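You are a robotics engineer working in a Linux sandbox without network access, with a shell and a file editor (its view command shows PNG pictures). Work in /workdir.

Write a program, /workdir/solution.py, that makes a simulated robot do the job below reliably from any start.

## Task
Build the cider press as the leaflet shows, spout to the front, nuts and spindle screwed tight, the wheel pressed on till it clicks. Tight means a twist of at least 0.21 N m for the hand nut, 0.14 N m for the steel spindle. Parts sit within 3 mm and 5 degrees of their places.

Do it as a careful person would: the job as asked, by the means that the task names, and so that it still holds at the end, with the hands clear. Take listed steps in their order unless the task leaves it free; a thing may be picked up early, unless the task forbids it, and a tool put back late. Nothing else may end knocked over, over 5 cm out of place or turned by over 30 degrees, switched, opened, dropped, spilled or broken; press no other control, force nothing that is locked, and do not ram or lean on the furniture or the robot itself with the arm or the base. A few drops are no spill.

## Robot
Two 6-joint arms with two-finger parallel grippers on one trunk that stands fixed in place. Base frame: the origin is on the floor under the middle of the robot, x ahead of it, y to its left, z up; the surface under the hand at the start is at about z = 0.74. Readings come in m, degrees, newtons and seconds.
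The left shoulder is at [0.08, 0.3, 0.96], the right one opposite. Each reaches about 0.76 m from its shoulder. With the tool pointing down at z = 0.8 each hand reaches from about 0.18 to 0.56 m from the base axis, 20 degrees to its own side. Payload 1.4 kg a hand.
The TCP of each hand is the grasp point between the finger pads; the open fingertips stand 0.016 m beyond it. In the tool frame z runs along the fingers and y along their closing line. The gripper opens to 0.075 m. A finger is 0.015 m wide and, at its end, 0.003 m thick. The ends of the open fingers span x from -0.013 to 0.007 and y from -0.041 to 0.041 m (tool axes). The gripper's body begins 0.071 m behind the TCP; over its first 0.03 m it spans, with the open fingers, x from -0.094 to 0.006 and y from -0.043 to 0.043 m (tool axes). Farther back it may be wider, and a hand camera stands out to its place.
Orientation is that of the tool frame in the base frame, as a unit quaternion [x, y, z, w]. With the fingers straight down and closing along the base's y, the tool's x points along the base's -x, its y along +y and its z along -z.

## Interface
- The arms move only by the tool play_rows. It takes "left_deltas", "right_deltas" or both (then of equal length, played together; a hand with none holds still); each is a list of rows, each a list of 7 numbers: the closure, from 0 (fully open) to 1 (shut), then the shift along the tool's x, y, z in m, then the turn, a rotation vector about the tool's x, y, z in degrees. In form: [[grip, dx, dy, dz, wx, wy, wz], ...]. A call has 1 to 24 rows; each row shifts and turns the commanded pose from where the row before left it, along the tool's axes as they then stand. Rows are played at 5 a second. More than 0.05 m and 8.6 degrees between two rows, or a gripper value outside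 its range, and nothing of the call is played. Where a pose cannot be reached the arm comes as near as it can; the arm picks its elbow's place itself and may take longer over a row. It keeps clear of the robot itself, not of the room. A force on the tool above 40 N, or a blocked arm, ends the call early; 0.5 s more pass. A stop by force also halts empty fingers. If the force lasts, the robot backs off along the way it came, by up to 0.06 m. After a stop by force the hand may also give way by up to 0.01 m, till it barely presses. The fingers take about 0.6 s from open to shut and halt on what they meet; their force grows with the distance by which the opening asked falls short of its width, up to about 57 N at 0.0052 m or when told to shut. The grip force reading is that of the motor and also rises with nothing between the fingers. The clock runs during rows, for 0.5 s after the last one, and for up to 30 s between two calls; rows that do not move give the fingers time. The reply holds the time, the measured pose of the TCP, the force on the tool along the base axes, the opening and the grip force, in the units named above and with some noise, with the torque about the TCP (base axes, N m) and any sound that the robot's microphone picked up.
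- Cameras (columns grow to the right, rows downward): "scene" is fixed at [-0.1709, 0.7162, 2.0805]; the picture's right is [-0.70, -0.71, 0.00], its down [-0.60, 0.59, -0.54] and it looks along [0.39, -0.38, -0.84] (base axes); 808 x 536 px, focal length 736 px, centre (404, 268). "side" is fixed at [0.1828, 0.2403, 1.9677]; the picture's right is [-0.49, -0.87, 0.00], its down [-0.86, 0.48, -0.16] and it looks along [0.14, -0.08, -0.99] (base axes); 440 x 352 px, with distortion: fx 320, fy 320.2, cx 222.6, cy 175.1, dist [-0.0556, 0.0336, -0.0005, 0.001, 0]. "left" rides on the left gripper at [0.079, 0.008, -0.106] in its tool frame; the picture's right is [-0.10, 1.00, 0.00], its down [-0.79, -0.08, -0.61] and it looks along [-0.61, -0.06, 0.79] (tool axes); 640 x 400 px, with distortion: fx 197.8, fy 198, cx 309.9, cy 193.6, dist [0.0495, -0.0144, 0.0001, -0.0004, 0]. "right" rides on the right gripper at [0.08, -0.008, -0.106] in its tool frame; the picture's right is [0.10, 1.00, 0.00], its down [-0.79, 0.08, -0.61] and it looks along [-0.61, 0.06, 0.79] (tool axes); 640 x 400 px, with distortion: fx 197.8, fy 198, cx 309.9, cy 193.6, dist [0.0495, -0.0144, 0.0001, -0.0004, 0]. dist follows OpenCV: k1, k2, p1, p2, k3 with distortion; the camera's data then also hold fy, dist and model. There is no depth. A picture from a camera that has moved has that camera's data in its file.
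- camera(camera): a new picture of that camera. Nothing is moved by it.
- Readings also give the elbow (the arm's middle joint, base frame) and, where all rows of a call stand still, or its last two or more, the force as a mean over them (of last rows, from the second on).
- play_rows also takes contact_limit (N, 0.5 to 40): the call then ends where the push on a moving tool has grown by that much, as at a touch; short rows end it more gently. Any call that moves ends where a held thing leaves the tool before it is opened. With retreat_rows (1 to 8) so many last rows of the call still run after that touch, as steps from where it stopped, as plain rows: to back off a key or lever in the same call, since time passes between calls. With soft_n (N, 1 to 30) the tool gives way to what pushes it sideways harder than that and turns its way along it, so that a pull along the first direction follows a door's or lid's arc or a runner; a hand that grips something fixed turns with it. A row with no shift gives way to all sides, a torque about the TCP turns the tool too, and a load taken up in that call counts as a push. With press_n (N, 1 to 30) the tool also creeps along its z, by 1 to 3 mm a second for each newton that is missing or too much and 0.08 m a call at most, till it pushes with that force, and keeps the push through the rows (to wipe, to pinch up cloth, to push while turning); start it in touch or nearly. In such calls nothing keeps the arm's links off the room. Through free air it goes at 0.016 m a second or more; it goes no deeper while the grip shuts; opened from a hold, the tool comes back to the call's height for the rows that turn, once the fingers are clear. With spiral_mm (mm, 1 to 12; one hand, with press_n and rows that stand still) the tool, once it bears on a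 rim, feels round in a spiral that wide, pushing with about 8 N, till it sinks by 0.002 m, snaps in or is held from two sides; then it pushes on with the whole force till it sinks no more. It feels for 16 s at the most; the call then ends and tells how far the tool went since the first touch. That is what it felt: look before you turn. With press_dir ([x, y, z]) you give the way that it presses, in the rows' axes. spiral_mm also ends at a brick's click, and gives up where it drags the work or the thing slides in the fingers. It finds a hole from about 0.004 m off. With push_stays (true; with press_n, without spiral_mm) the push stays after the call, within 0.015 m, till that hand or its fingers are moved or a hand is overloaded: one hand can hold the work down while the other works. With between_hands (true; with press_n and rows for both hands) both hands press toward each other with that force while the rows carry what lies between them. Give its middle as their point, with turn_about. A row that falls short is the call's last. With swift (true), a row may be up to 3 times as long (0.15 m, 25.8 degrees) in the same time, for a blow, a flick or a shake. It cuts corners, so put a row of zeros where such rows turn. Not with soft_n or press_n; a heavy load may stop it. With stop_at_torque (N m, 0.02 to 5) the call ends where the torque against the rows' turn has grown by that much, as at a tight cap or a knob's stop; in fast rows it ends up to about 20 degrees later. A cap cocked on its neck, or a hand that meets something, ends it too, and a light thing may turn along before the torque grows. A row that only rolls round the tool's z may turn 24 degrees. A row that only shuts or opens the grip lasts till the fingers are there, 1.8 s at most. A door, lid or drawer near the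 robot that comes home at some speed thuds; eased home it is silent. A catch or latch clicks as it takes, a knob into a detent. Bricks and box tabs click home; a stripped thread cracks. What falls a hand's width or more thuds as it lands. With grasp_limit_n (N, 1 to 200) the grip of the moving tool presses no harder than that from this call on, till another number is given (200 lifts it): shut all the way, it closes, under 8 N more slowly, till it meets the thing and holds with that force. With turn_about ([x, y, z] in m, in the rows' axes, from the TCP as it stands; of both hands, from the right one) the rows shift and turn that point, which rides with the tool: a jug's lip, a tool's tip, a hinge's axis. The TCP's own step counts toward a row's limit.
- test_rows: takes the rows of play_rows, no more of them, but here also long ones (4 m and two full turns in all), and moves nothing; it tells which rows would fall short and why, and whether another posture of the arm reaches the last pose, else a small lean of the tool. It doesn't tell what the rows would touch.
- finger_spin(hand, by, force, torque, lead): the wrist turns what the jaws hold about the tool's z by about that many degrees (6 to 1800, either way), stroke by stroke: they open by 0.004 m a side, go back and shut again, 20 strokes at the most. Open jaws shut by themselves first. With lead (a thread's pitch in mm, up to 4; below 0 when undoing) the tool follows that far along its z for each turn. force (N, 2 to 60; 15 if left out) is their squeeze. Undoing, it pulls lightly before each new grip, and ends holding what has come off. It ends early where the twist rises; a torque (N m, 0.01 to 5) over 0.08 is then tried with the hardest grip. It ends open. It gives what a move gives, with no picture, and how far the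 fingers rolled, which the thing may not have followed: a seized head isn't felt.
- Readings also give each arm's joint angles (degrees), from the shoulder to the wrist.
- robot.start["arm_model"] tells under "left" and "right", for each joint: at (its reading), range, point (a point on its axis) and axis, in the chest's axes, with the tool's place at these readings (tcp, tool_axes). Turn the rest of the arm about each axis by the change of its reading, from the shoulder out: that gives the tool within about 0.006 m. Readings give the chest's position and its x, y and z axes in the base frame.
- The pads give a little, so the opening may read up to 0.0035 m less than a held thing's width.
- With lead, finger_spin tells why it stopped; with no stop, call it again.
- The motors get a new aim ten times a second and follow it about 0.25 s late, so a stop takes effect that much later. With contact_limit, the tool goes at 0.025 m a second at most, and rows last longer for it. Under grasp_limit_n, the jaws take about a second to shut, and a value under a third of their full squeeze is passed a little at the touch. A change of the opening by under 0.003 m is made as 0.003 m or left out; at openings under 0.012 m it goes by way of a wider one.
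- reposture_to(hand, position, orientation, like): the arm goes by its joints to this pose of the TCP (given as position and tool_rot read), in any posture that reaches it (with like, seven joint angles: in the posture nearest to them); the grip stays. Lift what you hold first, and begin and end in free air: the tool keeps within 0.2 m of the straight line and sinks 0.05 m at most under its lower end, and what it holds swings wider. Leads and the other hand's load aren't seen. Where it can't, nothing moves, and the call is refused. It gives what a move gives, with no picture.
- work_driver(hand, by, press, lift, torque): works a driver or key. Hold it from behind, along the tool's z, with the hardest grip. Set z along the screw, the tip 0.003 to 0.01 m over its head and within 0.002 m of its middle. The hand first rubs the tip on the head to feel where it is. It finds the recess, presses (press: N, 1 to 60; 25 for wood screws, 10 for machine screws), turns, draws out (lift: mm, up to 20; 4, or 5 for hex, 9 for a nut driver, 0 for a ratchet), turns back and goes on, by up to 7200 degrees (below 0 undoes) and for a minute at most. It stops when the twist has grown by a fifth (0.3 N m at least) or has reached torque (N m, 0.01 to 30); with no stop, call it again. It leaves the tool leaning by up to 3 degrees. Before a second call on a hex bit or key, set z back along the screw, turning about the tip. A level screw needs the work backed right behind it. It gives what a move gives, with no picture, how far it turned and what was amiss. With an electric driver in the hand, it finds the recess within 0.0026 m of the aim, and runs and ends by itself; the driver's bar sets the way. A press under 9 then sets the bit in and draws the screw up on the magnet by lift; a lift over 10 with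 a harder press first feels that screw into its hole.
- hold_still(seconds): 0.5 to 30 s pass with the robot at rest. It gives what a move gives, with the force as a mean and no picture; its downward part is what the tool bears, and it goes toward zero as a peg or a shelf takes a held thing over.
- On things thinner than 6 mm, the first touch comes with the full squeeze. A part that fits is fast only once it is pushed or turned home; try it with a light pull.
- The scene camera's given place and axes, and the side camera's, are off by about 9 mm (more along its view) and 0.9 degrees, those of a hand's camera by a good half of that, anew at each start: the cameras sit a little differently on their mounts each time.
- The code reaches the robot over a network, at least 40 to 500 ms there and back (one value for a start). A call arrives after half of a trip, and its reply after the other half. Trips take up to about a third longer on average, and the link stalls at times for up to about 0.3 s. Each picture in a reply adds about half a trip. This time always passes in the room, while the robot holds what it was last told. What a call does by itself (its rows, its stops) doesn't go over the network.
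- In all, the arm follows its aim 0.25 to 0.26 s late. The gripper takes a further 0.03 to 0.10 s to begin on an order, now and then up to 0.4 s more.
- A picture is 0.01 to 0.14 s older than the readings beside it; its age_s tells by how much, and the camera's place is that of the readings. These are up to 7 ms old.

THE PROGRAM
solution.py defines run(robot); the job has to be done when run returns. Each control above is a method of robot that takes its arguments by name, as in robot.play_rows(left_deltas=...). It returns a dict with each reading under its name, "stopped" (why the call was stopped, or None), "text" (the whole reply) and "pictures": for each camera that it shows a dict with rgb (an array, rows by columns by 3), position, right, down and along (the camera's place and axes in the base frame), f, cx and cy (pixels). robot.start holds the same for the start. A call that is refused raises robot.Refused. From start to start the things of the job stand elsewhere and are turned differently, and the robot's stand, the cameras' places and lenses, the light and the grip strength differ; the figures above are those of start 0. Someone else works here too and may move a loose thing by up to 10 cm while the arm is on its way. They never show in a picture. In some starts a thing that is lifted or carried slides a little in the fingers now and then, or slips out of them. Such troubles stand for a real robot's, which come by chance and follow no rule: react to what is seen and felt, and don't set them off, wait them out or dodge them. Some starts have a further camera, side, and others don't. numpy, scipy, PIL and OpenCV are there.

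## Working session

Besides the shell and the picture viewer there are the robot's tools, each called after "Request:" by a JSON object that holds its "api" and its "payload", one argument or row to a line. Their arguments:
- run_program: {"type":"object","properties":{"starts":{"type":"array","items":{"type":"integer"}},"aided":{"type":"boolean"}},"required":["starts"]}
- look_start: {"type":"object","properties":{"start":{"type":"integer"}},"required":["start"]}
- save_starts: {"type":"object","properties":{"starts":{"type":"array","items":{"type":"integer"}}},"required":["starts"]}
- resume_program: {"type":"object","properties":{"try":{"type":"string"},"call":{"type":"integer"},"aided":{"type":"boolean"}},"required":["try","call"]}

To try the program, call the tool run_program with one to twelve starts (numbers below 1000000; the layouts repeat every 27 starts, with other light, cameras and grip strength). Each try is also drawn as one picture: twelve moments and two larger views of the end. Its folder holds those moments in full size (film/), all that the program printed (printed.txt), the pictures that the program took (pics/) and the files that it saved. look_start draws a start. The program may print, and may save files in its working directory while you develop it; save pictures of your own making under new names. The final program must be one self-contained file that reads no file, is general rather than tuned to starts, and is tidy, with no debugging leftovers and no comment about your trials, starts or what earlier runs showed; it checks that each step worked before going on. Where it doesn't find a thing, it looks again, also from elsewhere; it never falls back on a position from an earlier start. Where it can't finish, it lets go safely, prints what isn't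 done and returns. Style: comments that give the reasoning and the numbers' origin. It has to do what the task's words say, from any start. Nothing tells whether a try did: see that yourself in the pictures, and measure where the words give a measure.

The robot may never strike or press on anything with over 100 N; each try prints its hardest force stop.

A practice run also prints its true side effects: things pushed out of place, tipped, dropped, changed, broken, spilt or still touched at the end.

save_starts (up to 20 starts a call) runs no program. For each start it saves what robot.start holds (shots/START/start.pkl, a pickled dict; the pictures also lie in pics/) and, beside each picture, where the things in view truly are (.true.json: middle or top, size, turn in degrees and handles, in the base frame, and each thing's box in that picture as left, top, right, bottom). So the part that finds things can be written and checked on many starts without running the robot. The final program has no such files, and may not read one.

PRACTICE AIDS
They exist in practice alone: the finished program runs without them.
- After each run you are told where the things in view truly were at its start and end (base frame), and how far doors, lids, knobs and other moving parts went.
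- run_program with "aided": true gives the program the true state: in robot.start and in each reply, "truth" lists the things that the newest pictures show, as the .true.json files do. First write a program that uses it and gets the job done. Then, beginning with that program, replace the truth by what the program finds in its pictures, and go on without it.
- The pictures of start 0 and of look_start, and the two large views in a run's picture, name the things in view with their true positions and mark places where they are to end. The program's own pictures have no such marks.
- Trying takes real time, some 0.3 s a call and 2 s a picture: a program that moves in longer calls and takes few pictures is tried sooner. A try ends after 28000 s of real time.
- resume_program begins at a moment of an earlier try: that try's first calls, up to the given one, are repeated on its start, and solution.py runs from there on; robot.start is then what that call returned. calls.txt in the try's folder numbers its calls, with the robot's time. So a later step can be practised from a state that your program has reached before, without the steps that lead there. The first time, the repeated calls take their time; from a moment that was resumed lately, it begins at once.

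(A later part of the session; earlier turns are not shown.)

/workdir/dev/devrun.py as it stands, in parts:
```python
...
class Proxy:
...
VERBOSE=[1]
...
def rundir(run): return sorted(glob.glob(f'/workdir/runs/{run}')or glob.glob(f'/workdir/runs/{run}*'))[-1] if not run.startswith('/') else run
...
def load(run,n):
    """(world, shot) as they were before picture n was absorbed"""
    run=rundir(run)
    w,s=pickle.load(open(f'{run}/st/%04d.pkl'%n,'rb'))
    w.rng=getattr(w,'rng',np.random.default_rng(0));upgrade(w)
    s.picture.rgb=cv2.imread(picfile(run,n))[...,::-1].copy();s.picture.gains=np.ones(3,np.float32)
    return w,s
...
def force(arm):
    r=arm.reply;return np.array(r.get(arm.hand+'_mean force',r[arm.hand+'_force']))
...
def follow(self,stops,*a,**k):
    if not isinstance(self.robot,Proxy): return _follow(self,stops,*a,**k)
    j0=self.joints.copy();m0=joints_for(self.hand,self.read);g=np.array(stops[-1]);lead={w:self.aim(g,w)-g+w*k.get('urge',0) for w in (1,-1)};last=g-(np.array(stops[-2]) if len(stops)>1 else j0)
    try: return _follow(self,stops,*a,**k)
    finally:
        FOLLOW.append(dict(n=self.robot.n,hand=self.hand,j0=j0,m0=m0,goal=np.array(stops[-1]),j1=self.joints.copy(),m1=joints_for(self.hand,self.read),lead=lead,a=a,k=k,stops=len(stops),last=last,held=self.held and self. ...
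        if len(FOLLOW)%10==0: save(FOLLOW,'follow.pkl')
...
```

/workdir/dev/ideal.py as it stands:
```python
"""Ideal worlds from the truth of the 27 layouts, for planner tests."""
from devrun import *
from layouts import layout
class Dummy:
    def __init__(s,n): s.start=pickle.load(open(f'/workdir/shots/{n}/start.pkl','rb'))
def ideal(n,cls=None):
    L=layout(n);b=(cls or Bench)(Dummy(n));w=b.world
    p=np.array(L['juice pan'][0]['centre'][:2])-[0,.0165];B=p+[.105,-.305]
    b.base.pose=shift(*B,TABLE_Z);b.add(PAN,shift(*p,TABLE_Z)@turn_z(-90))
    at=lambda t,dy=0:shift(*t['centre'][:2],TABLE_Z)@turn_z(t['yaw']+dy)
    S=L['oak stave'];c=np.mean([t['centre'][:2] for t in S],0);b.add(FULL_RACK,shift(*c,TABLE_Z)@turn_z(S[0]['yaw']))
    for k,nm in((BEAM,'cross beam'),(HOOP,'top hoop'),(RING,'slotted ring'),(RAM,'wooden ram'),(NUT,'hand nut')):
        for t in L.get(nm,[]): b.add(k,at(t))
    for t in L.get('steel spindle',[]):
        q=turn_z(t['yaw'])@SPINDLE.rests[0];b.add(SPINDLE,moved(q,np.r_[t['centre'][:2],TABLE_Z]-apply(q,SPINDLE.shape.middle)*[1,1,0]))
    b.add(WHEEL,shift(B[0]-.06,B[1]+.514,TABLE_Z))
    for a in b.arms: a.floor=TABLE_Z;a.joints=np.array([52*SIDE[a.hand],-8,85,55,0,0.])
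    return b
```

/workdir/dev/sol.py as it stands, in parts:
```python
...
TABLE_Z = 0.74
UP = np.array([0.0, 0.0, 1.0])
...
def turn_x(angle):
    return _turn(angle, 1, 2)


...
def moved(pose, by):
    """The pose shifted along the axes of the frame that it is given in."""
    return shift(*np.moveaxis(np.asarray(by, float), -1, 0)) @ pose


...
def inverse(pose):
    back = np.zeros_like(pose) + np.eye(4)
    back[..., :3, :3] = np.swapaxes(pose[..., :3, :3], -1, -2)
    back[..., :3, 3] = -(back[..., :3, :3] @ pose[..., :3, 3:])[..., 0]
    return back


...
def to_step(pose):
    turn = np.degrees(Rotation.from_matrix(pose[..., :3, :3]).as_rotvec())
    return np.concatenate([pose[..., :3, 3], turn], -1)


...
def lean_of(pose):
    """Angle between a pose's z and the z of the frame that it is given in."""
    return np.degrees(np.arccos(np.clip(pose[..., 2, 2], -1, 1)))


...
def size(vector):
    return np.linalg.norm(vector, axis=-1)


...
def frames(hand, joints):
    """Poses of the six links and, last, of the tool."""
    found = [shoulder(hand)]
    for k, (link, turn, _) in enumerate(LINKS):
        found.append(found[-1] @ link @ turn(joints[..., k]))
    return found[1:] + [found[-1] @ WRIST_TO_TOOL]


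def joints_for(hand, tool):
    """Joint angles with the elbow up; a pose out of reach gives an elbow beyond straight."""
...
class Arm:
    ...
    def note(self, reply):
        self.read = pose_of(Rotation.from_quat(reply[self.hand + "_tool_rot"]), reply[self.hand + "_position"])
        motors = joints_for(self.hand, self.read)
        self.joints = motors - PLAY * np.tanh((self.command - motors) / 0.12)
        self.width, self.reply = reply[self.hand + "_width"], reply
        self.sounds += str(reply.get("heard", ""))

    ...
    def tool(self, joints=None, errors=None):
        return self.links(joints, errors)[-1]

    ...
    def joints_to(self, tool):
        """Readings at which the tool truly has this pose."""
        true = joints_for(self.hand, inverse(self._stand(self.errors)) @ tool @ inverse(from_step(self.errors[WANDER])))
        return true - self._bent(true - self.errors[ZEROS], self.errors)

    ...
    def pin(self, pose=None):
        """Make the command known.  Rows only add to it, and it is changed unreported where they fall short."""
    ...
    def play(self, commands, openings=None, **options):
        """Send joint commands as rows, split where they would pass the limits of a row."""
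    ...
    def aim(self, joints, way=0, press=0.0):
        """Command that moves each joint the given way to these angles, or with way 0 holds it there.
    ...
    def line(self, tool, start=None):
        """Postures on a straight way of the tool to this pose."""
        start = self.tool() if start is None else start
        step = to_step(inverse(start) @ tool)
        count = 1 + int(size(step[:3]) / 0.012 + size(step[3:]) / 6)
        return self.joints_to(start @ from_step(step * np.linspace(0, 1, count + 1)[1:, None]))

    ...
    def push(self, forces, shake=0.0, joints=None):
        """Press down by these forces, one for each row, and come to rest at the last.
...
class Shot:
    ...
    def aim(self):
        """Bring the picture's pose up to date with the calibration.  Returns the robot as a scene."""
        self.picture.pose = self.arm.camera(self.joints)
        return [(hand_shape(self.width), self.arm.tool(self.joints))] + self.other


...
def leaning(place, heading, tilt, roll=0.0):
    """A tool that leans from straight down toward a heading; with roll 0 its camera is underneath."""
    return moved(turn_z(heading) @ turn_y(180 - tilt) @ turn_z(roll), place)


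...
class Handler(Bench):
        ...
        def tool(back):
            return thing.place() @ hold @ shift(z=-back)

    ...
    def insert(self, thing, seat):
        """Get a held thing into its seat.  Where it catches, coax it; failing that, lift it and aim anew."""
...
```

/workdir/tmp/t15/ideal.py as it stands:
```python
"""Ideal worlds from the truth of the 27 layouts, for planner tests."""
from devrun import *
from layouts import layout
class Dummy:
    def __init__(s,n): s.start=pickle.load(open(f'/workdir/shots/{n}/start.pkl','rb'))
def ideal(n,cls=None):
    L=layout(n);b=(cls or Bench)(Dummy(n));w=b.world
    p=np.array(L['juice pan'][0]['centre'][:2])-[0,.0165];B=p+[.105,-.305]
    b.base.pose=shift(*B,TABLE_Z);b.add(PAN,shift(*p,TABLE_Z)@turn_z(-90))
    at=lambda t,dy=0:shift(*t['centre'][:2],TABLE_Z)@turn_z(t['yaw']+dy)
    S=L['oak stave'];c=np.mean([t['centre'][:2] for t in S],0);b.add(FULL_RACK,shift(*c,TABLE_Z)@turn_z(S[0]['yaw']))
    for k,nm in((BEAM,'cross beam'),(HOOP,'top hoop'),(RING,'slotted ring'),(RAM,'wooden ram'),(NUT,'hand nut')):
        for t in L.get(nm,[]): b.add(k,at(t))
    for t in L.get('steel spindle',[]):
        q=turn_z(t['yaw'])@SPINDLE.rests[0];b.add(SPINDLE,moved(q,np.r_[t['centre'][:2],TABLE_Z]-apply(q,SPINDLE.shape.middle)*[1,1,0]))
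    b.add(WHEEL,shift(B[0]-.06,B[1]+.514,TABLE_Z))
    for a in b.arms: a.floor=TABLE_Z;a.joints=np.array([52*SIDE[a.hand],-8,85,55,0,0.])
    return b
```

```bash
cd /workdir; for r in runs/035_start1 runs/037_*; do f=$r/log.txt; [ -f $f ] || f=$r/printed.txt; echo "== $r"; awk '/-- fit 1[345]/{name=$4} /strokes/{s=$2" "$3" tilt "$5; first=""} /^    turn/{ if(first=="") first=$5; last=$2" "$3" "$4" "$5} /\+\+ done 1[345]|While fitting the (nut|spindle)/{ if (last!="") print name, s, "first",first,"last",last, ($1=="While"?substr($0,20,60):"OK"); last=""}' $f | uniq | head -8; done
```

```text
== runs/035_start1
nut left 90 tilt 45 first 7.4 last 23 90.0 0.04 0.8 ut: the fingers closed to 0 mm on the nut.
nut right 90 tilt 44 first 0.3 last 0 45.0 0.46 0.3 OK
nut left 90 tilt 32 first 7.5 last 24 75.0 0.45 0.1 OK
spindle left 60 tilt 32 first 11.1 last 36 40.0 0.33 0.8 OK
== runs/037_start164
== runs/037_start166
== runs/037_start167
nut right 90 tilt 57 first 7.7 last 24 30.0 0.49 0.6 OK
nut left 90 tilt 57 first 7.7 last 24 40.0 0.58 0.0 OK
spindle right 60 tilt 60 first 11.3 last 52 59.5 0.15 1.2 pindle: the spindle did not get tight.
spindle left 60 tilt 59 first 1.2 last 15 10.0 1.20 0.9 OK
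== runs/037_start170
== runs/037_start172
== runs/037_start173
== runs/037_start175
== runs/037_start176
nut right 90 tilt 68 first 7.6 last 24 35.0 0.53 0.2 OK
nut left 90 tilt 66 first 7.4 last 24 35.0 0.45 -0.0 OK
spindle left 60 tilt 68 first 10.9 last 51 59.0 0.13 1.4 pindle: the spindle did not get tight.
spindle left 60 tilt 66 first 1.2 last 1 10.0 0.82 0.7 OK
== runs/037_start177
== runs/037_start178
== runs/037_start184
nut right 90 tilt 78 first 7.5 last 24 35.0 0.71 0.1 OK
nut left 90 tilt 57 first 7.5 last 24 40.0 0.52 -0.1 OK
spindle left 60 tilt 53 first 11.5 last 53 59.7 0.06 1.5 pindle: the spindle did not get tight.
spindle left 60 tilt 57 first 1.5 last 19 59.8 0.11 1.5 pindle: the spindle did not get tight.
spindle left 60 tilt 48 first 1.2 last 18 60.7 0.11 1.2 pindle: the spindle did not get tight.
spindle left 60 tilt 48 first 1.1 last 17 59.8 0.14 1.2 pindle: the spindle did not get tight.
spindle left 60 tilt 54 first 1.2 last 18 58.7 0.06 1.4 pindle: the spindle did not get tight.
spindle left 60 tilt 65 first 1.6 last 19 58.9 0.12 2.0 pindle: the spindle did not get tight.
== runs/037_start187
nut left 90 tilt 63 first 7.5 last 24 35.0 0.47 0.2 OK
nut left 90 tilt 50 first 7.2 last 24 30.0 0.44 -0.4 OK
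spindle left 60 tilt 48 first 11.4 last 52 10.0 1.01 0.9 OK
```

```bash
cd /workdir; for r in 167 176 187; do echo == $r; awk '/-- fit 16/{p=1} p' runs/037_start$r/log.txt | grep -v "^  #" | cut -c1-150 | head -32; done; grep -n "press" runs/035_start1/printed.txt runs/035_start1/log.txt 2>/dev/null | head
```

```text
== 167
-- fit 16 wheel call 2193 t 4155.6
    direct wheel 2.7 2193  F [-0.1  0.3 -0.6] w44.0   
    take wheel left grip 3 tilt 51 at [0.5  0.52 0.75] None
    hover 2226 [-0.7 -0.5 15.8 | -0.7 -0.1 -0.7] F [-2.3  0.3 -2.2] w25.1 m93/82  
    down 2227 [-0.3 -3.0 16.5 | -0.7 -0.1 -0.9] F [-2.9  1.9 -2.2] w25.1 m93/82  
    down 2228 [0.6 -0.2 9.5 | -0.5 -0.3 0.1] F [ 0.7 -0.7  0.8] w25.1 m93/82  
    look 2229 [0.6 -0.2 9.8 | -0.5 -0.2 0.0] F [ 0.7 -0.7  0.8] w25.1 m95/83  
    look 2233 [-0.3 0.2 0.4 | -0.8 -0.5 0.1] F [-0.4 -0.4 -0.7] w25.1 m81/76  
    press 4 2234  F [ 3.2 -1.9  2.7] w25.1 m81/76  
    press 8 2235  F [ 2.9 -1.2  5.5] w25.1 m81/76  
!! call 2236 play_rows heard None stopped stopped in row 3 (left hand): the arm was blocked; the commanded pose is now the measured one
While fitting the wheel: the left arm was stopped: stopped in row 3 (left hand): the arm was blocked; the commanded pose is now the measured one.
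== snap t2237 call 2237 t 4234.3
-- fit 16 wheel call 2241 t 4242.6
    direct wheel 3.1 2241  F [-0.6  0.6 -1.5] w25.1   
    take wheel left grip 3 tilt 47 at [ 0.59 -0.    1.  ] None
    hover 2255 [-1.1 0.0 17.1 | -0.1 -0.5 -0.3] F [-2.4  0.1 -3.1] w25.1 m81/77  
    down 2256 [0.4 2.4 11.7 | 0.1 -0.1 -0.1] F [ 1.2 -0.4 -1.6] w25.1 m81/77  
    down 2257 [-1.1 -0.2 5.7 | 0.1 -0.2 0.1] F [ 1.3 -0.1 -0.7] w25.1 m81/77  
    look 2258 [-0.6 0.2 5.8 | -0.0 -0.3 0.2] F [ 1.3 -0.1 -0.7] w25.1 m82/78  
    press 4 2259  F [ 1.2 -0.1 -0.8] w25.1 m82/78  
    press 8 2260  F [ 2.9 -1.9  3.5] w25.1 m82/78  
!! call 2261 play_rows heard None stopped stopped in row 3 (left hand): the arm was blocked; the commanded pose is now the measured one
While fitting the wheel: the left arm was stopped: stopped in row 3 (left hand): the arm was blocked; the commanded pose is now the measured one.
== snap t2262 call 2262 t 4273.1
-- fit 16 wheel call 2266 t 4281.7
    direct wheel 25.1 2266  F [-1.6  2.  -2.1] w25.1   
    by_stopover 5.6 2266  F [-1.6  2.  -2.1] w25.1   
    take wheel left grip 3 tilt 48 at [0.59 0.01 1.  ] None
    direct wheel 2.4 2274  F [-1.  -0.5 -0.5] w40.0   
    take wheel right grip 1 tilt 48 at [0.41 0.08 0.75] None
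    hover 2301 [-0.3 -0.1 15.7 | 0.2 -0.3 -0.0] F [1.4 0.3 0.6] w25.1 m90/75  
== 176
-- fit 16 wheel call 2255 t 3799.0
    direct wheel inf 2255  F [1.  0.4 0.5] w43.8   
    by_stopover inf 2255  F [1.  0.4 0.5] w43.8   
    by_hand 6.6 2255  F [1.  0.4 0.5] w43.8   
    take wheel left grip 4 tilt 36 at [0.64 0.54 0.75] None
!! call 2269 play_rows heard None stopped stopped in row 6 (left hand): the held thing left the tool; the commanded pose is now the measured one
While fitting the wheel: the left arm was stopped: stopped in row 6 (left hand): the held thing left the tool; the commanded pose is now the measured 
== snap t2270 call 2270 t 3831.3
    find wheel 0.91 [0.64 0.54 0.75] tilt 0 True 2295  F [-1.  -0.1 -0.7] w74.6 m92/139  
    find wheel 0.25 [0.64 0.54 0.75] tilt 165 True 2295  F [-1.  -0.1 -0.7] w74.6 m92/139  
-- fit 16 wheel call 2295 t 3875.1
    direct wheel inf 2295  F [-1.  -0.1 -0.7] w74.6   
    by_stopover inf 2295  F [-1.  -0.1 -0.7] w74.6   
    by_hand 6.9 2295  F [-1.  -0.1 -0.7] w74.6   
    take wheel left grip 4 tilt 39 at [0.64 0.54 0.75] None
    take wheel right grip 3 tilt 79 at [0.31 0.06 1.01] None
    hover 2340 [-0.8 0.6 16.5 | 0.4 -0.2 -0.3] F [-0.4  0.  -1.2] w25.0 m84/72  
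    down 2341 [-0.9 1.1 7.8 | 0.1 0.5 -0.2] F [-0.7 -0.2 -0.8] w25.0 m84/72  
    down 2342 [-1.0 0.8 0.4 | -0.3 0.4 0.4] F [ 1.5  0.5 -1.7] w25.0 m84/72  
    look 2343 [-0.6 0.1 0.2 | -0.3 0.7 -1.0] F [ 1.5  0.5 -1.7] w25.0 m90/66  
    press 4 2344  F [1.6 0.7 1.2] w25.0 m90/66  
!! call 2345 play_rows heard None stopped stopped in row 3 (right hand): the arm was blocked; the commanded pose is now the measured one
While fitting the wheel: the right arm was stopped: stopped in row 3 (right hand): the arm was blocked; the commanded pose is now the measured one.
== snap t2346 call 2346 t 3959.8
-- fit 16 wheel call 2350 t 3966.0
    direct wheel 23.2 2350  F [-0.1 -0.1 -0. ] w17.0   
    by_stopover inf 2350  F [-0.1 -0.1 -0. ] w17.0   
    take wheel right grip 3 tilt 76 at [0.64 0.03 0.99] None
    hover 2375 [-1.0 0.8 18.1 | 0.9 -0.3 -0.3] F [ 0.2 -0.9 -1.4] w25.0 m67/65  
    down 2376 [-0.6 -0.4 10.5 | 0.6 0.3 -0.4] F [ 2.   0.4 -0.5] w25.0 m67/65  
    down 2377 [-0.6 -0.1 1.1 | -0.2 0.2 0.0] F [-0.7 -0.3 -1.7] w25.0 m67/65  
    look 2378 [-0.8 0.2 1.0 | -0.6 0.8 -0.4] F [-0.7 -0.3 -1.7] w25.0 m85/60  
== 187
-- fit 16 wheel call 3348 t 5483.4
    direct wheel inf 3348  F [-0.7  0.1  0.2] w44.2   
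While fitting the wheel: the wheel is out of reach.
== snap t3348 call 3348 t 5483.4
-- fit 16 wheel call 3353 t 5494.3
    direct wheel inf 3353  F [ 1.5 -0.9  0.1] w44.2   
While fitting the wheel: the wheel is out of reach.
== snap t3353 call 3353 t 5494.3
-- fit 16 wheel call 3358 t 5505.2
    direct wheel inf 3358  F [-0.1  0.  -0.4] w44.2   
While fitting the wheel: the wheel is out of reach.
== snap t3358 call 3358 t 5505.2
-- fit 16 wheel call 3363 t 5516.9
    direct wheel inf 3363  F [ 0.1  1.  -0.2] w44.2   
While fitting the wheel: the wheel is out of reach.
Traceback (most recent call last):
  File "/workdir/dev/full.py", line 29, in go_on
    b.build();print('BUILT')
    ~~~~~~~^^
  File "/workdir/dev/sol.py", line 2474, in build
    self.fit(seat := self.next_seat())
    ~~~~~~~~^^^^^^^^^^^^^^^^^^^^^^^^^^
  File "/workdir/dev/full.py", line 11, in fit
    _fit(b,seat)
    ~~~~^^^^^^^^
  File "/workdir/dev/sol.py", line 2425, in fit
    thing = self.fetch([each for each in loose if each.holder or seat.has(each)][:1] or loose, seat)
  File "/workdir/dev/sol.py", line 2281, in fetch
    do()
    ~~^^
  File "/workdir/dev/sol.py", line 2188, in draw_near
    raise NoWay(f"the {thing.kind.name} is out of reach")
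runs/035_start1/printed.txt:700:    press 4 1323  F [ 1.9 -0.7  0.4] w25.2 m96/90  
runs/035_start1/printed.txt:701:    press 8 1324  F [ 3.1 -1.   3.9] w25.2 m96/90  
runs/035_start1/printed.txt:702:    press 12 1325  F [ 1.7 -1.   6.9] w25.2 m96/90  
runs/035_start1/printed.txt:703:    press 16 1326  F [ 2.2 -1.9 11.8] w25.2 m96/90  
runs/035_start1/printed.txt:704:    press 20 1327  F [ 2.3 -1.4 16.4] w25.2 m96/90  
runs/035_start1/printed.txt:706:    press 24 1328  F [ 2.2 -2.5 17.7] w25.2 m96/90 snap 
```

```bash
cd /workdir/dev; cat > t33.py <<'E'
from devrun import *
VERBOSE[0]=0
for run,n,fs in (('037_start184',3135,(12,16)),('037_start184',3157,(12,16)),('037_start167',2233,(8,12)),('037_start167',2258,(8,12)),('037_start176',2343,(4,8)),('035_start1',1322,(20,24))):
    try: w,s=pickle.load(open(rundir(run)+'/st/%04d.pkl'%n,'rb'))
    except Exception as e: print(run,e,sorted(os.listdir(rundir(run)+'/st'))[-6:]);continue
    a=s.arm;j=a.joints
    print(run,'tilt %.0f'%lean_of(a.tool()@turn_x(180)),j.round(0))
    for f in fs:
        c=a.aim(j,0,float(f)).ravel();st=to_step(inverse(frames(a.hand,j)[-1])@frames(a.hand,c)[-1])
        print('   ',f,(c-j).round(1),'%.1f mm %.1f deg'%(size(st[:3])*1e3,size(st[3:])))
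E
python t33.py; grep -h "blocked" -B3 ../runs/037_start175/log.txt | cut -c1-200 | head -40
```

```text
037_start184 tilt 47 [-20.  37.  65.  33.   2.   2.]
    12 [-0.   4.3  3.1  9.5 -0.3 -0.1] 90.8 mm 16.8 deg
    16 [-0.   5.8  4.2 12.7 -0.3 -0.1] 121.6 mm 22.8 deg
037_start184 tilt 46 [-20.  38.  62.  36.   2.   2.]
    12 [-0.   4.3  3.   9.1 -0.2 -0.1] 88.5 mm 16.4 deg
    16 [-0.   5.9  4.1 12.3 -0.3 -0.1] 118.8 mm 22.3 deg
037_start167 tilt 49 [-28.  45.  52.  34.   4.   1.]
    8 [ 0.   2.8  1.9  6.6 -0.4 -0. ] 63.5 mm 11.3 deg
    12 [ 0.   4.5  3.1 10.2 -0.6  0. ] 99.0 mm 17.8 deg
037_start167 tilt 48 [-28.  47.  47.  39.   3.   1.]
    8 [ 0.   2.8  1.8  6.4 -0.4 -0.1] 61.4 mm 11.0 deg
    12 [ 0.   4.5  3.   9.9 -0.5 -0. ] 96.1 mm 17.4 deg
037_start176 tilt 78 [ 28.  43.  79. -21. -10.  -0.]
    4 [-0.   1.4  0.8  4.7 -0.  -0.1] 41.2 mm 6.9 deg
    8 [-0.   3.2  2.2 10.1  0.1 -0.1] 94.4 mm 15.5 deg
035_start1 tilt 34 [-19.  17.  86.  41.  -1.  -8.]
    20 [-0.   5.7  5.1 12.1 -0.2  0.3] 108.7 mm 22.9 deg
    24 [-0.   7.   6.1 14.7 -0.3  0.4] 129.5 mm 27.8 deg
-- fit 3 stave call 223 t 404.2
    direct stave 5.1 223  F [ 0.7  0.5 -0.1] w75.0   
    take stave left grip 5 tilt 66 at [ 0.39 -0.21  0.8 ] ([404, -207, 798], -89.0)
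!! call 225 play_rows heard None stopped stopped in row 11 (left hand): the arm was blocked (hand on something outside); the commanded pose is now the measured one
While fitting the stave: the left arm was stopped: stopped in row 11 (left hand): the arm was blocked (hand on something outside); the commanded pose is now the measured one.
--
  #674 r cam 0.6mm 0.18° (0.2s) bas88/77 bea*99/158
  #679 r cam 0.2mm 0.04° (0.2s) bas84/77 bea*98/98
  #686 r cam 0.1mm 0.05° (0.2s) bas8/78 rac13/222 sta27/33 sta0/9 bea*92/67 hoo11/27 rin23/21 cup2/76 pan14/47
!! call 690 play_rows heard None stopped stopped in row 23 (right hand): the arm was blocked; the commanded pose is now the measured one
While fitting the beam: the right arm was stopped: stopped in row 23 (right hand): the arm was blocked; the commanded pose is now the measured one.
== snap t0691 call 691 t 1148.0
!! call 695 play_rows heard None stopped stopped in row 12 (right hand): the arm was blocked; the commanded pose is now the measured one
While fitting the beam: the right arm was stopped: stopped in row 12 (right hand): the arm was blocked; the commanded pose is now the measured one.
== snap t0696 call 696 t 1156.4
!! call 700 play_rows heard None stopped stopped in row 13 (right hand): the arm was blocked; the commanded pose is now the measured one
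While fitting the beam: the right arm was stopped: stopped in row 13 (right hand): the arm was blocked; the commanded pose is now the measured one.
== snap t0701 call 701 t 1164.9
!! call 705 play_rows heard None stopped stopped in row 10 (right hand): the arm was blocked; the commanded pose is now the measured one
While fitting the beam: the right arm was stopped: stopped in row 10 (right hand): the arm was blocked; the commanded pose is now the measured one.
== snap t0706 call 706 t 1172.7
!! call 710 play_rows heard None stopped stopped in row 10 (right hand): the arm was blocked; the commanded pose is now the measured one
While fitting the beam: the right arm was stopped: stopped in row 10 (right hand): the arm was blocked; the commanded pose is now the measured one.
== snap t0711 call 711 t 1180.5
!! call 715 play_rows heard None stopped stopped in row 10 (right hand): the arm was blocked; the commanded pose is now the measured one
While fitting the beam: the right arm was stopped: stopped in row 10 (right hand): the arm was blocked; the commanded pose is now the measured one.
== snap t0716 call 716 t 1188.3
!! call 720 play_rows heard None stopped stopped in row 9 (right hand): the arm was blocked; the commanded pose is now the measured one
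While fitting the beam: the right arm was stopped: stopped in row 9 (right hand): the arm was blocked; the commanded pose is now the measured one.
--
-- fit 12 beam call 725 t 1202.5
    direct beam 4.6 725  F [-0.1  0.1  0.1] w45.8   
    take beam right grip 7 tilt 42 at [0.47 0.12 0.87] ([348, 13, 956], -59.0)
!! call 727 play_rows heard None stopped stopped in row 23 (right hand): the arm was blocked; the commanded pose is now the measured one
While fitting the beam: the right arm was stopped: stopped in row 23 (right hand): the arm was blocked; the commanded pose is now the measured one.
== snap t0728 call 728 t 1210.6
!! call 732 play_rows heard None stopped stopped in row 12 (right hand): the arm was blocked; the commanded pose is now the measured one
While fitting the beam: the right arm was stopped: stopped in row 12 (right hand): the arm was blocked; the commanded pose is now the measured one.
== snap t0733 call 733 t 1218.9
!! call 737 play_rows heard None stopped stopped in row 13 (right hand): the arm was blocked; the commanded pose is now the measured one
```

```bash
cd /workdir; python - <<'E'
import json,glob
f=glob.glob('shots/0/**/*scene*.true.json',recursive=True)[0]
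d=json.load(open(f));d=d if isinstance(d,list) else d.get('things',d)
for t in d: print(t['name'],[round(v,3) for v in t['centre']],t.get('size'))
E
cat solution.py; ls dev/*.py | wc -l
```

```text
juice pan [0.39, 0.422, 0.752] [0.19, 0.223, 0.024]
slotted ring [0.616, 0.355, 0.75] [0.141, 0.141, 0.02]
oak stave [0.299, -0.105, 0.798] [0.04, 0.01, 0.1]
oak stave [0.299, -0.159, 0.798] [0.04, 0.01, 0.1]
oak stave [0.299, -0.213, 0.798] [0.04, 0.01, 0.1]
oak stave [0.299, -0.267, 0.798] [0.04, 0.01, 0.1]
oak stave [0.349, -0.105, 0.798] [0.04, 0.01, 0.1]
oak stave [0.349, -0.159, 0.798] [0.04, 0.01, 0.1]
oak stave [0.349, -0.213, 0.798] [0.04, 0.01, 0.1]
oak stave [0.349, -0.267, 0.798] [0.04, 0.01, 0.1]
top hoop [0.537, -0.157, 0.749] [0.143, 0.143, 0.018]
wooden ram [0.461, -0.354, 0.798] [0.098, 0.098, 0.116]
cross beam [0.311, 0.08, 0.751] [0.276, 0.032, 0.022]
hand nut [0.329, 0.549, 0.749] [0.032, 0.032, 0.019]
hand nut [0.392, 0.281, 0.749] [0.032, 0.032, 0.019]
steel spindle [0.298, -0.366, 0.751] [0.026, 0.03, 0.079]
import sys; sys.path.insert(0,'/workdir/dev')
from full import *
def run(robot): whole(robot)
54
```

```bash
cd /workdir; cat > solution.py <<'E'
import sys; sys.path.insert(0,'/workdir/dev')
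from devrun import *
def run(robot):
    rb=Proxy(robot);a=Arm(rb,'left');a.floor=TABLE_Z
    def log(tag):
        m=joints_for('left',a.read);st=to_step(inverse(a.read)@frames('left',a.command)[-1])
        print(tag,'F',force(a).round(1),'T',a.reply['left_torque'],'p',(a.read[:3,3]*1e3).round(1),'tilt %.1f'%lean_of(a.read@turn_x(180)),'cmd-m',(a.command-m).round(1),'%.0fmm %.1f°'%(size(st[:3])*1e3,size(st[3:])),a.reply['stopped'] and a.reply['stopped'][:60],'t',a.reply['t'])
    def down(tilt,roll):
        a.pin(a.read);a.follow(a.line(moved(a.tool(),0.06*UP)),.5)
        tool=leaning(np.array([0.52,0.57,0.80]),30,tilt,roll)
        a.follow([a.joints_to(moved(tool,.05*UP))],opening=0);a.follow(a.line(tool));a.pin()
        for k in range(30):
            a.follow(a.line(moved(a.tool(),-0.006*UP)),.2,free=False)
            if force(a)[2]>2.0: break
        log('touch')
    for tilt,roll in ((45,0),(70,90)):
        print('=====',tilt,roll)
        down(tilt,roll);j=a.joints
        try:
            for f in range(4,31,2): a.push([f-1,f,f],joints=j);log('A%d'%f)
        except Trouble as t: print(t)
        down(tilt,roll);j=a.joints
        try:
            a.play(a.aim(np.tile(j,(21,1)),0,np.r_[np.linspace(2,26,13),np.linspace(26,0,8)]));log('C')
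        except Trouble as t: print(t)
        down(tilt,roll);j=a.joints
        for k in range(3):
            d=(-UP@a.read[:3,:3]).tolist()
            r=rb.play_rows(left_deltas=[[1,0,0,0,0,0,0]]*12,press_n=25,press_dir=d);a.note(r);log('B');print(r['text'][:300].split('t:')[0])
        down(tilt,roll);j=a.joints
        try:
            for f in range(4,31,4):
                d=(-UP@frames('left',a.command)[-1][:3,:3]).tolist()
                a.play(a.aim(np.tile(j,(3,1)),0,np.array([f-2.,f,f])),press_n=f,press_dir=d);log('D%d'%f)
        except Trouble as t: print(t)
    a.pin(a.read);a.follow(a.line(moved(a.tool(),0.06*UP)),.5)
E
```

```text
(no output)
```

Request:
{"api": "run_program", "payload": {
  "starts": [0],
  "aided": true
}}

```text
start 0: the program ran to its end; ended at 302 s after 174 calls; force stops 0; side effects: none; picture: runs/038_start0/film.png
truly, at the start (base frame, m): juice pan middle [0.39, 0.422, 0.752], turned -180.0 degrees; slotted ring middle [0.616, 0.355, 0.75], turned 120.0 degrees; oak stave middle [0.299, -0.105, 0.798], turned -90.0 degrees; oak stave middle [0.299, -0.159, 0.798], turned -90.0 degrees; oak stave middle [0.299, -0.213, 0.798], turned -90.0 degrees; oak stave middle [0.299, -0.267, 0.798], turned -90.0 degrees; oak stave middle [0.349, -0.105, 0.798], turned -90.0 degrees; oak stave middle [0.349, -0.159, 0.798], turned -90.0 degrees; oak stave middle [0.349, -0.213, 0.798], turned -90.0 degrees; oak stave middle [0.349, -0.267, 0.798], turned -90.0 degrees; top hoop middle [0.537, -0.157, 0.749], turned 26.0 degrees; wooden ram middle [0.461, -0.354, 0.798], turned 89.0 degrees; cross beam middle [0.311, 0.08, 0.751], turned -94.0 degrees; hand nut middle [0.329, 0.549, 0.749], turned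 -113.0 degrees; hand nut middle [0.392, 0.281, 0.749], turned -89.0 degrees; steel spindle middle [0.298, -0.366, 0.751], turned -77.0 degrees
truly, at the end (base frame, m): juice pan middle [0.391, 0.421, 0.752], turned -179.0 degrees; slotted ring middle [0.616, 0.355, 0.75], turned 120.0 degrees; oak stave middle [0.299, -0.105, 0.798], turned -90.0 degrees; oak stave middle [0.299, -0.159, 0.798], turned -90.0 degrees; oak stave middle [0.299, -0.213, 0.798], turned -90.0 degrees; oak stave middle [0.299, -0.267, 0.798], turned -90.0 degrees; oak stave middle [0.349, -0.105, 0.798], turned -90.0 degrees; oak stave middle [0.349, -0.159, 0.798], turned -90.0 degrees; oak stave middle [0.349, -0.213, 0.798], turned -90.0 degrees; oak stave middle [0.349, -0.267, 0.798], turned -90.0 degrees; top hoop middle [0.537, -0.157, 0.749], turned 26.0 degrees; wooden ram middle [0.461, -0.354, 0.798], turned 89.0 degrees; cross beam middle [0.311, 0.08, 0.751], turned -94.0 degrees; hand nut middle [0.329, 0.549, 0.749], turned -113.0 degrees; hand nut middle [0.392, 0.281, 0.749], turned -89.0 degrees; steel spindle middle [0.298, -0.366, 0.751], turned -77.0 degrees
64.5] tilt 76.7 cmd-m [-0.   1.3  0.7  5.   0.2 -0.1] 38mm 7.0° None t 160.0
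A6 F [1.9 1.4 6.5] T [-0.6, 0.11, 0.12] p [529.7 573.5 762.1] tilt 76.2 cmd-m [-0.1  2.1  1.   7.3  0.4  0.2] 57mm 10.4° None t 161.2
A8 F [ 0.4  2.1 10.1] T [-1.1, 0.63, -0.01] p [529.6 573.4 760.4] tilt 75.8 cmd-m [-0.1  2.8  1.5  9.5  0.5  0.1] 77mm 13.9° None t 162.5
A10 F [ 0.7  1.4 11.2] T [-0.83, 0.46, 0.04] p [528.9 573.4 758.4] tilt 75.4 cmd-m [-0.1  3.6  1.9 11.8  0.7 -0.2] 96mm 17.3° None t 163.7
!! call 97 play_rows heard None stopped stopped in row 3 (left hand): the arm was blocked (hand on something outside); the commanded pose is now the measured one
the left arm was stopped: stopped in row 3 (left hand): the arm was blocked (hand on something outside); the commanded pose is now the measured one
touch F [-0.5  0.   2.1] T [-0.16, 0.2, -0.08] p [542.7 580.5 776.9] tilt 83.2 cmd-m [-0.   0.3 -0.   1.2 -0.1  0.1] 7mm 1.5° None t 204.3
C F [0.  0.  0.8] T [-0.06, 0.0, 0.01] p [543.9 582.1 776.9] tilt 82.1 cmd-m [-0.1  0.8 -0.2 -2.1 -0.1  1.1] 3mm 1.7° None t 209.2
touch F [-1.4  0.1  2.8] T [-0.25, 0.27, -0.07] p [547.1 581.6 784.6] tilt 86.8 cmd-m [-0.1  0.7 -0.1 -0.  -0.3  0. ] 6mm 0.6° None t 251.1
B F [-1.1 -0.4  2.4] T [0.03, -0.04, -0.03] p [548.7 582.4 784.7] tilt 87.0 cmd-m [-0.1  0.3  0.6 -0.1 -0.   0. ] 7mm 0.9° None t 252.2

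B F [-1.2 -0.5  2.9] T [0.02, 0.0, -0.05] p [552.4 583.8 787.5] tilt 88.0 cmd-m [-0.1 -0.1  1.8  0.2 -0.   0. ] 12mm 1.9° None t 253.0

B F [-1.3 -0.5  3.8] T [0.03, -0.02, -0.02] p [552.4 583.8 786.6] tilt 88.0 cmd-m [-0.1 -0.3  1.9  0.3 -0.   0. ] 11mm 1.9° None t 253.9

touch F [-0.2 -0.2  3.6] T [-0.23, 0.2, -0.02] p [539.5 576.5 782.7] tilt 85.3 cmd-m [-0.1  0.5 -0.   0.1 -0.2  0. ] 6mm 0.6° None t 292.2
D4 F [-2.3 -0.3  7.9] T [-0.65, 0.53, -0.15] p [538.8 577.3 780.7] tilt 85.1 cmd-m [-0.   1.2  0.9  5.2  0.2 -0.9] 39mm 7.3° None t 293.4
D8 F [-2.5  0.5 16.7] T [-1.46, 1.36, -0.25] p [538.  577.4 778. ] tilt 84.7 cmd-m [-0.   2.6  1.7 10.5  0.4 -1. ] 80mm 14.8° None t 294.6
D12 F [-3.8 -0.8 20.6] T [-2.12, 2.0, -0.33] p [537.5 577.9 771.3] tilt 82.5 cmd-m [-0.1  4.8  2.4 13.4  0.4 -1.3] 117mm 20.5° None t 295.9
!! call 171 play_rows heard None stopped stopped in row 3 (left hand): the arm was blocked (hand on something outside); the commanded pose is now the measured one
the left arm was stopped: stopped in row 3 (left hand): the arm was blocked (hand on something outside); the commanded pose is now the measured one
```

```bash
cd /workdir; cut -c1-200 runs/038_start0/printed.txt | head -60
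```

```text
===== 45 0
touch F [-2.7 -1.6  3.1] T [-0.13, 0.13, 0.01] p [526.8 572.7 758.4] tilt 47.4 cmd-m [-0.   0.6 -0.1 -1.1  0.  -0. ] 3mm 0.6° None t 24.3
A4 F [ 0.1 -0.6  4.5] T [-0.14, 0.16, -0.01] p [525.8 572.8 757.8] tilt 47.1 cmd-m [-0.   1.3  0.8  3.1 -0.1  0. ] 31mm 5.2° None t 25.5
A6 F [0.6 0.8 5. ] T [-0.02, 0.08, 0.03] p [525.3 573.1 757. ] tilt 47.1 cmd-m [-0.1  2.   1.1  5.1 -0.1  0. ] 48mm 8.2° None t 26.7
A8 F [1.9 0.2 6.4] T [-0.09, 0.08, -0.02] p [525.  572.8 756.5] tilt 47.0 cmd-m [-0.   2.7  1.6  6.7  0.  -0. ] 66mm 11.0° None t 28.0
A10 F [1.4 0.5 8.1] T [-0.02, 0.06, 0.07] p [524.  572.8 755.8] tilt 46.8 cmd-m [-0.1  3.4  2.1  8.2 -0.   0. ] 82mm 13.8° None t 29.2
!! call 19 play_rows heard None stopped stopped in row 3 (left hand): the arm was blocked (hand on something outside); the commanded pose is now the measured one
the left arm was stopped: stopped in row 3 (left hand): the arm was blocked (hand on something outside); the commanded pose is now the measured one
touch F [-1.9 -0.3  3.9] T [-0.26, 0.46, -0.1] p [529.5 574.4 760.1] tilt 48.1 cmd-m [ 0.   0.6 -0.2 -1.   0.1 -0. ] 3mm 0.5° None t 56.0
C F [-4.8 -2.4  4.7] T [-0.05, 0.04, -0.01] p [528.  573.3 758.8] tilt 47.5 cmd-m [-0.  -0.2 -0.2 -0.7  0.  -0.1] 6mm 1.1° None t 60.8
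touch F [-2.   0.1  2.1] T [-0.16, 0.29, -0.05] p [534.  576.8 762.3] tilt 49.2 cmd-m [ 0.   0.4 -0.2 -0.4  0.1  0. ] 2mm 0.2° None t 84.9
B F [-8.5 -3.8 17.3] T [-1.28, 2.17, -0.04] p [533.8 577.2 755.4] tilt 48.2 cmd-m [-0.  -0.8  0.9 -1.2  0.1 -0. ] 5mm 1.1° None t 88.0

B F [-13.5  -6.9  26. ] T [-1.23, 2.07, 0.0] p [533.9 577.2 755.7] tilt 48.2 cmd-m [-0.  -0.7  0.9 -1.2  0.1 -0. ] 5mm 1.1° None t 91.0

B F [-13.2  -6.8  25.1] T [-1.2, 1.99, -0.07] p [534.  577.3 755.6] tilt 48.3 cmd-m [-0.  -0.8  0.9 -1.2  0.  -0.1] 5mm 1.1° None t 94.1

touch F [-1.7 -0.5  3.2] T [-0.22, 0.4, -0.01] p [533.8 578.5 763.4] tilt 49.7 cmd-m [-0.1  0.6 -0.  -1.  -0.1 -0.1] 3mm 0.5° None t 119.9
D4 F [1.6 0.3 3.6] T [-0.32, 0.47, -0.04] p [532.5 578.8 762.5] tilt 49.4 cmd-m [-0.   1.3  0.9  3.2  0.  -0. ] 33mm 5.3° None t 121.2
D8 F [1.4 0.4 8.5] T [-0.38, 0.66, 0.05] p [527.  576.  756.3] tilt 47.7 cmd-m [-0.   2.6  1.7  5.5  0.1  0.1] 61mm 9.8° None t 122.4
D12 F [ 0.2 -1.2 13.7] T [-0.42, 0.73, 0.05] p [525.9 575.6 754.4] tilt 47.3 cmd-m [-0.1  4.   2.7  8.9  0.1  0. ] 96mm 15.6° None t 123.6
!! call 74 play_rows heard None stopped stopped in row 3 (left hand): the arm was blocked (hand on something outside); the commanded pose is now the measured one
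the left arm was stopped: stopped in row 3 (left hand): the arm was blocked (hand on something outside); the commanded pose is now the measured one
===== 70 90
touch F [-0.3 -0.8  2.4] T [-0.08, 0.03, -0.01] p [531.7 573.2 767.2] tilt 77.1 cmd-m [-0.1  0.5 -0.3  0.2 -0.1  0.1] 4mm 0.5° None t 158.7
A4 F [0.7 1.  2.6] T [-0.33, 0.07, 0.02] p [530.7 573.5 764.5] tilt 76.7 cmd-m [-0.   1.3  0.7  5.   0.2 -0.1] 38mm 7.0° None t 160.0
A6 F [1.9 1.4 6.5] T [-0.6, 0.11, 0.12] p [529.7 573.5 762.1] tilt 76.2 cmd-m [-0.1  2.1  1.   7.3  0.4  0.2] 57mm 10.4° None t 161.2
A8 F [ 0.4  2.1 10.1] T [-1.1, 0.63, -0.01] p [529.6 573.4 760.4] tilt 75.8 cmd-m [-0.1  2.8  1.5  9.5  0.5  0.1] 77mm 13.9° None t 162.5
A10 F [ 0.7  1.4 11.2] T [-0.83, 0.46, 0.04] p [528.9 573.4 758.4] tilt 75.4 cmd-m [-0.1  3.6  1.9 11.8  0.7 -0.2] 96mm 17.3° None t 163.7
!! call 97 play_rows heard None stopped stopped in row 3 (left hand): the arm was blocked (hand on something outside); the commanded pose is now the measured one
the left arm was stopped: stopped in row 3 (left hand): the arm was blocked (hand on something outside); the commanded pose is now the measured one
touch F [-0.5  0.   2.1] T [-0.16, 0.2, -0.08] p [542.7 580.5 776.9] tilt 83.2 cmd-m [-0.   0.3 -0.   1.2 -0.1  0.1] 7mm 1.5° None t 204.3
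C F [0.  0.  0.8] T [-0.06, 0.0, 0.01] p [543.9 582.1 776.9] tilt 82.1 cmd-m [-0.1  0.8 -0.2 -2.1 -0.1  1.1] 3mm 1.7° None t 209.2
touch F [-1.4  0.1  2.8] T [-0.25, 0.27, -0.07] p [547.1 581.6 784.6] tilt 86.8 cmd-m [-0.1  0.7 -0.1 -0.  -0.3  0. ] 6mm 0.6° None t 251.1
B F [-1.1 -0.4  2.4] T [0.03, -0.04, -0.03] p [548.7 582.4 784.7] tilt 87.0 cmd-m [-0.1  0.3  0.6 -0.1 -0.   0. ] 7mm 0.9° None t 252.2

B F [-1.2 -0.5  2.9] T [0.02, 0.0, -0.05] p [552.4 583.8 787.5] tilt 88.0 cmd-m [-0.1 -0.1  1.8  0.2 -0.   0. ] 12mm 1.9° None t 253.0

B F [-1.3 -0.5  3.8] T [0.03, -0.02, -0.02] p [552.4 583.8 786.6] tilt 88.0 cmd-m [-0.1 -0.3  1.9  0.3 -0.   0. ] 11mm 1.9° None t 253.9

touch F [-0.2 -0.2  3.6] T [-0.23, 0.2, -0.02] p [539.5 576.5 782.7] tilt 85.3 cmd-m [-0.1  0.5 -0.   0.1 -0.2  0. ] 6mm 0.6° None t 292.2
D4 F [-2.3 -0.3  7.9] T [-0.65, 0.53, -0.15] p [538.8 577.3 780.7] tilt 85.1 cmd-m [-0.   1.2  0.9  5.2  0.2 -0.9] 39mm 7.3° None t 293.4
D8 F [-2.5  0.5 16.7] T [-1.46, 1.36, -0.25] p [538.  577.4 778. ] tilt 84.7 cmd-m [-0.   2.6  1.7 10.5  0.4 -1. ] 80mm 14.8° None t 294.6
D12 F [-3.8 -0.8 20.6] T [-2.12, 2.0, -0.33] p [537.5 577.9 771.3] tilt 82.5 cmd-m [-0.1  4.8  2.4 13.4  0.4 -1.3] 117mm 20.5° None t 295.9
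!! call 171 play_rows heard None stopped stopped in row 3 (left hand): the arm was blocked (hand on something outside); the commanded pose is now the measured one
the left arm was stopped: stopped in row 3 (left hand): the arm was blocked (hand on something outside); the commanded pose is now the measured one
```

```bash
cd /workdir
for r in runs/036* runs/037*; do echo $r $(grep -h "^survey" $r/log.txt $r/printed.txt 2>/dev/null| head -1); done | cut -c1-260; cat dev/t15.py
```

```text
runs/036_start110
runs/036_start112 survey base[598 65] rack[ 462 -265] beam[436 51] hoop[ 634 -222] ring[698 436] ram[ 643 -432] wheel[585 590] cup[ 479 -424] nut[389 498] nut[405 228] pan[483 383] spindle[ 528 -472]
runs/036_start115
runs/036_start116
runs/036_start117
runs/036_start118 survey base[656 -2] rack[ 487 -325] beam[482 -57] hoop[ 718 -291] ring[751 288] ram[ 727 -465] wheel[728 517] cup[ 523 -488] nut[476 130] nut[493 478] pan[546 316] spindle[ 496 -574]
runs/036_start119
runs/036_start121
runs/036_start122
runs/036_start123
runs/036_start124
runs/036_start133 survey base[596 183] rack[ 447 -127] beam[398 168] hoop[ 677 -119] ring[725 440] ram[ 660 -306] wheel[637 682] cup[ 448 -298] nut[438 646] nut[410 352] pan[500 507] spindle?[ 420 -358]
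runs/037_start164 survey base[575 99] rack[ 401 -190] beam[404 81] hoop[ 637 -184] ring[675 363] ram[ 537 -378] wheel[519 593] cup[ 439 -386] nut[429 580] nut[382 270] pan[474 420] spindle?[ 373 -367]
runs/037_start166 survey base[600 61] rack[ 462 -269] beam[438 47] hoop[ 635 -227] ring[702 431] ram[ 643 -437] wheel[590 587] cup[ 479 -428] nut[392 495] nut[407 224] pan[486 380] spindle[ 528 -476]
runs/037_start167 survey base[596 -1] rack[ 429 -306] beam[415 -16] hoop[ 638 -291] ring[721 385] ram[ 596 -491] wheel[504 517] cup[ 458 -486] nut[415 420] nut[438 172] pan[493 321] spindle?[ 459 -542]
runs/037_start170 survey base[648 57] rack[ 492 -263] beam[443 37] hoop[ 762 -207] ring[756 358] ram[ 671 -458] wheel[564 558] cup[ 515 -430] nut[465 214] nut[464 512] pan[542 378] spindle[ 634 -283]
runs/037_start172 survey base[656 3] rack[ 488 -322] beam[483 -53] hoop[ 720 -286] ring[749 293] ram[ 730 -459] wheel[725 522] cup[ 526 -484] nut[475 134] nut[489 482] pan[544 320] spindle[ 499 -570]
runs/037_start173 survey base[530 5] rack[ 425 -306] beam[363 -35] hoop[ 713 -247] ring[624 289] ram[ 672 -440] wheel[601 486] cup[ 402 -482] nut[341 181] nut[340 431] pan[420 325] spindle?[760 375]
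runs/037_start175 survey base[589 195] rack[ 419 -130] beam[417 145] hoop[678 -78] ring[700 627] ram[ 564 -327] wheel[503 742] cup[ 450 -289] nut[397 627] nut[385 336] pan[486 517] spindle?[807 317]
runs/037_start176 survey base[645 37] rack[ 489 -275] beam[471 -3] hoop[ 647 -243] ring[748 334] ram[ 681 -439] wheel[639 537] cup[ 501 -446] nut[505 198] nut[479 502] pan[546 361] spindle[ 408 -368]
runs/037_start177 survey base[496 57] rack[ 367 -272] beam[336 28] hoop[ 667 -185] ring[576 383] ram[ 608 -375] wheel[406 560] cup[ 369 -431] nut[336 211] nut[313 486] pan[385 377] spindle?[442 -97]
runs/037_start178 survey base[591 54] rack[ 443 -263] beam[411 -2] hoop[ 691 -222] ring[690 308] ram[ 661 -454] wheel[490 566] cup[ 459 -433] nut[402 481] nut[434 198] pan[483 375] spindle?[814 495]
runs/037_start184 survey base[605 102] rack[ 450 -189] beam[428 88] hoop[ 743 -140] ring[682 327] ram[ 750 -436] wheel[556 617] cup[ 474 -384] nut[423 267] nut[403 522] pan[497 423] spindle?[ 427 -412]
runs/037_start187 survey base[596 181] rack[ 446 -129] beam[398 167] hoop[ 676 -121] ring[726 437] ram[ 658 -308] wheel[639 680] cup[ 446 -300] nut[440 645] nut[411 351] pan[501 506] spindle?[ 416 -358]
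from ideal import *
import sol
class Sim(Builder):
    """moves are taken for granted"""
    def look(s,arm): pass
    def look_at_held(s,*a): pass
    def park(s,arm): arm.joints=PARKED[arm.hand]*1.
    def insert(s,th,seat): a=th.holder;a.joints=a.joints_to(seat.pose(seat.free)@inverse(th.pose));LOG.append('tilt%.0f'%lean_of(a.tool()@turn_x(180)))
    def centre(s,*a): pass
    def press_home(s,th):
        a=th.holder;c=a.aim(a.joints,0,36);LOG.append('wound%s'%c.round().astype(int))
    def screw(s,th,thread,whim):
        arm,hold,length=s.best_stroke(th,(inverse(s.base.pose)@th.pose)[2,3]-thread.home,0);LOG.append('screw%s%d/%.0f'%(arm.hand[0],length,lean_of(hold@turn_x(180))));s.reach_for(th,arm,th.kind.grips[0],hold)
        th.pose=moved(th.pose,(TABLE_Z+thread.home-th.pose[2,3])*UP);s.back_off(arm)
    def shut_on(s,th,arm,force=200): arm.opening=0;arm.width=arm.grip.width
    def report(s,tag,*a):
        if tag!='left': LOG.append(tag.replace('direct ','d').replace(' ',':'))
def follow(a,stops,pace=1,free=True,opening=None,**k):
    a.joints=np.array(stops[-1])
    if opening is not None and a.held is None: a.opening=a.width=opening
    if pace<.5 and opening is not None and pace not in(.7,): LOG.append('slow')
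def fingers(a,o,**k): a.opening=o;a.width=o
Arm.follow=follow;Arm.settle=lambda *a,**k:False;Arm.set_fingers=fingers;Arm.push=Arm.pin=lambda *a,**k:None;Thing.confirmed=lambda s:True;World.tie=lambda *a:None
_take=Handler.take
def take(s,thing,site,hold): _take(s,thing,site,hold);LOG.append('%s%d'%(site.arm.hand[0].upper(),hold//240))
Handler.take=take
LOG=[]
KEY=dict(pan='p',ring='r',stave='s',hoop='h',ram='a',beam='b',nut='n',spindle='x',wheel='w')
def run_layout(n,do,prep=None):
    b=ideal(n,Sim);w=b.world;b.table=b.table_outline();b.seats=b.plan();print('\n',n,b.base.pose[:2,3],end='')
    if prep: prep(b)
    for k in range(17):
        seat=b.seats[k]
        LOG.clear();t=time.time()
        if KEY[seat.kind.name] in do:
            try: b.fit(seat)
            except Trouble as e: LOG.append('!!'+str(e))
            print('  ',' '.join(LOG),'%.0fs'%(time.time()-t),end=';',flush=True)
        if not seat.done:
            th=seat.thing or [x for x in w.all_of(seat.kind) if not x.seated][0];seat.thing=th;seat.turn=np.eye(4);w.put(th,seat.pose(),SEATED);th.seated=True
            if seat.thread: th.pose=moved(th.pose,(TABLE_Z+seat.thread.home-th.pose[2,3])*UP)
            for a in b.arms: b.park(a)
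if __name__=='__main__':
    for n in map(int,sys.argv[2:]): run_layout(n,sys.argv[1])
    import resource;print('\nrss',resource.getrusage(0).ru_maxrss//1024)
```

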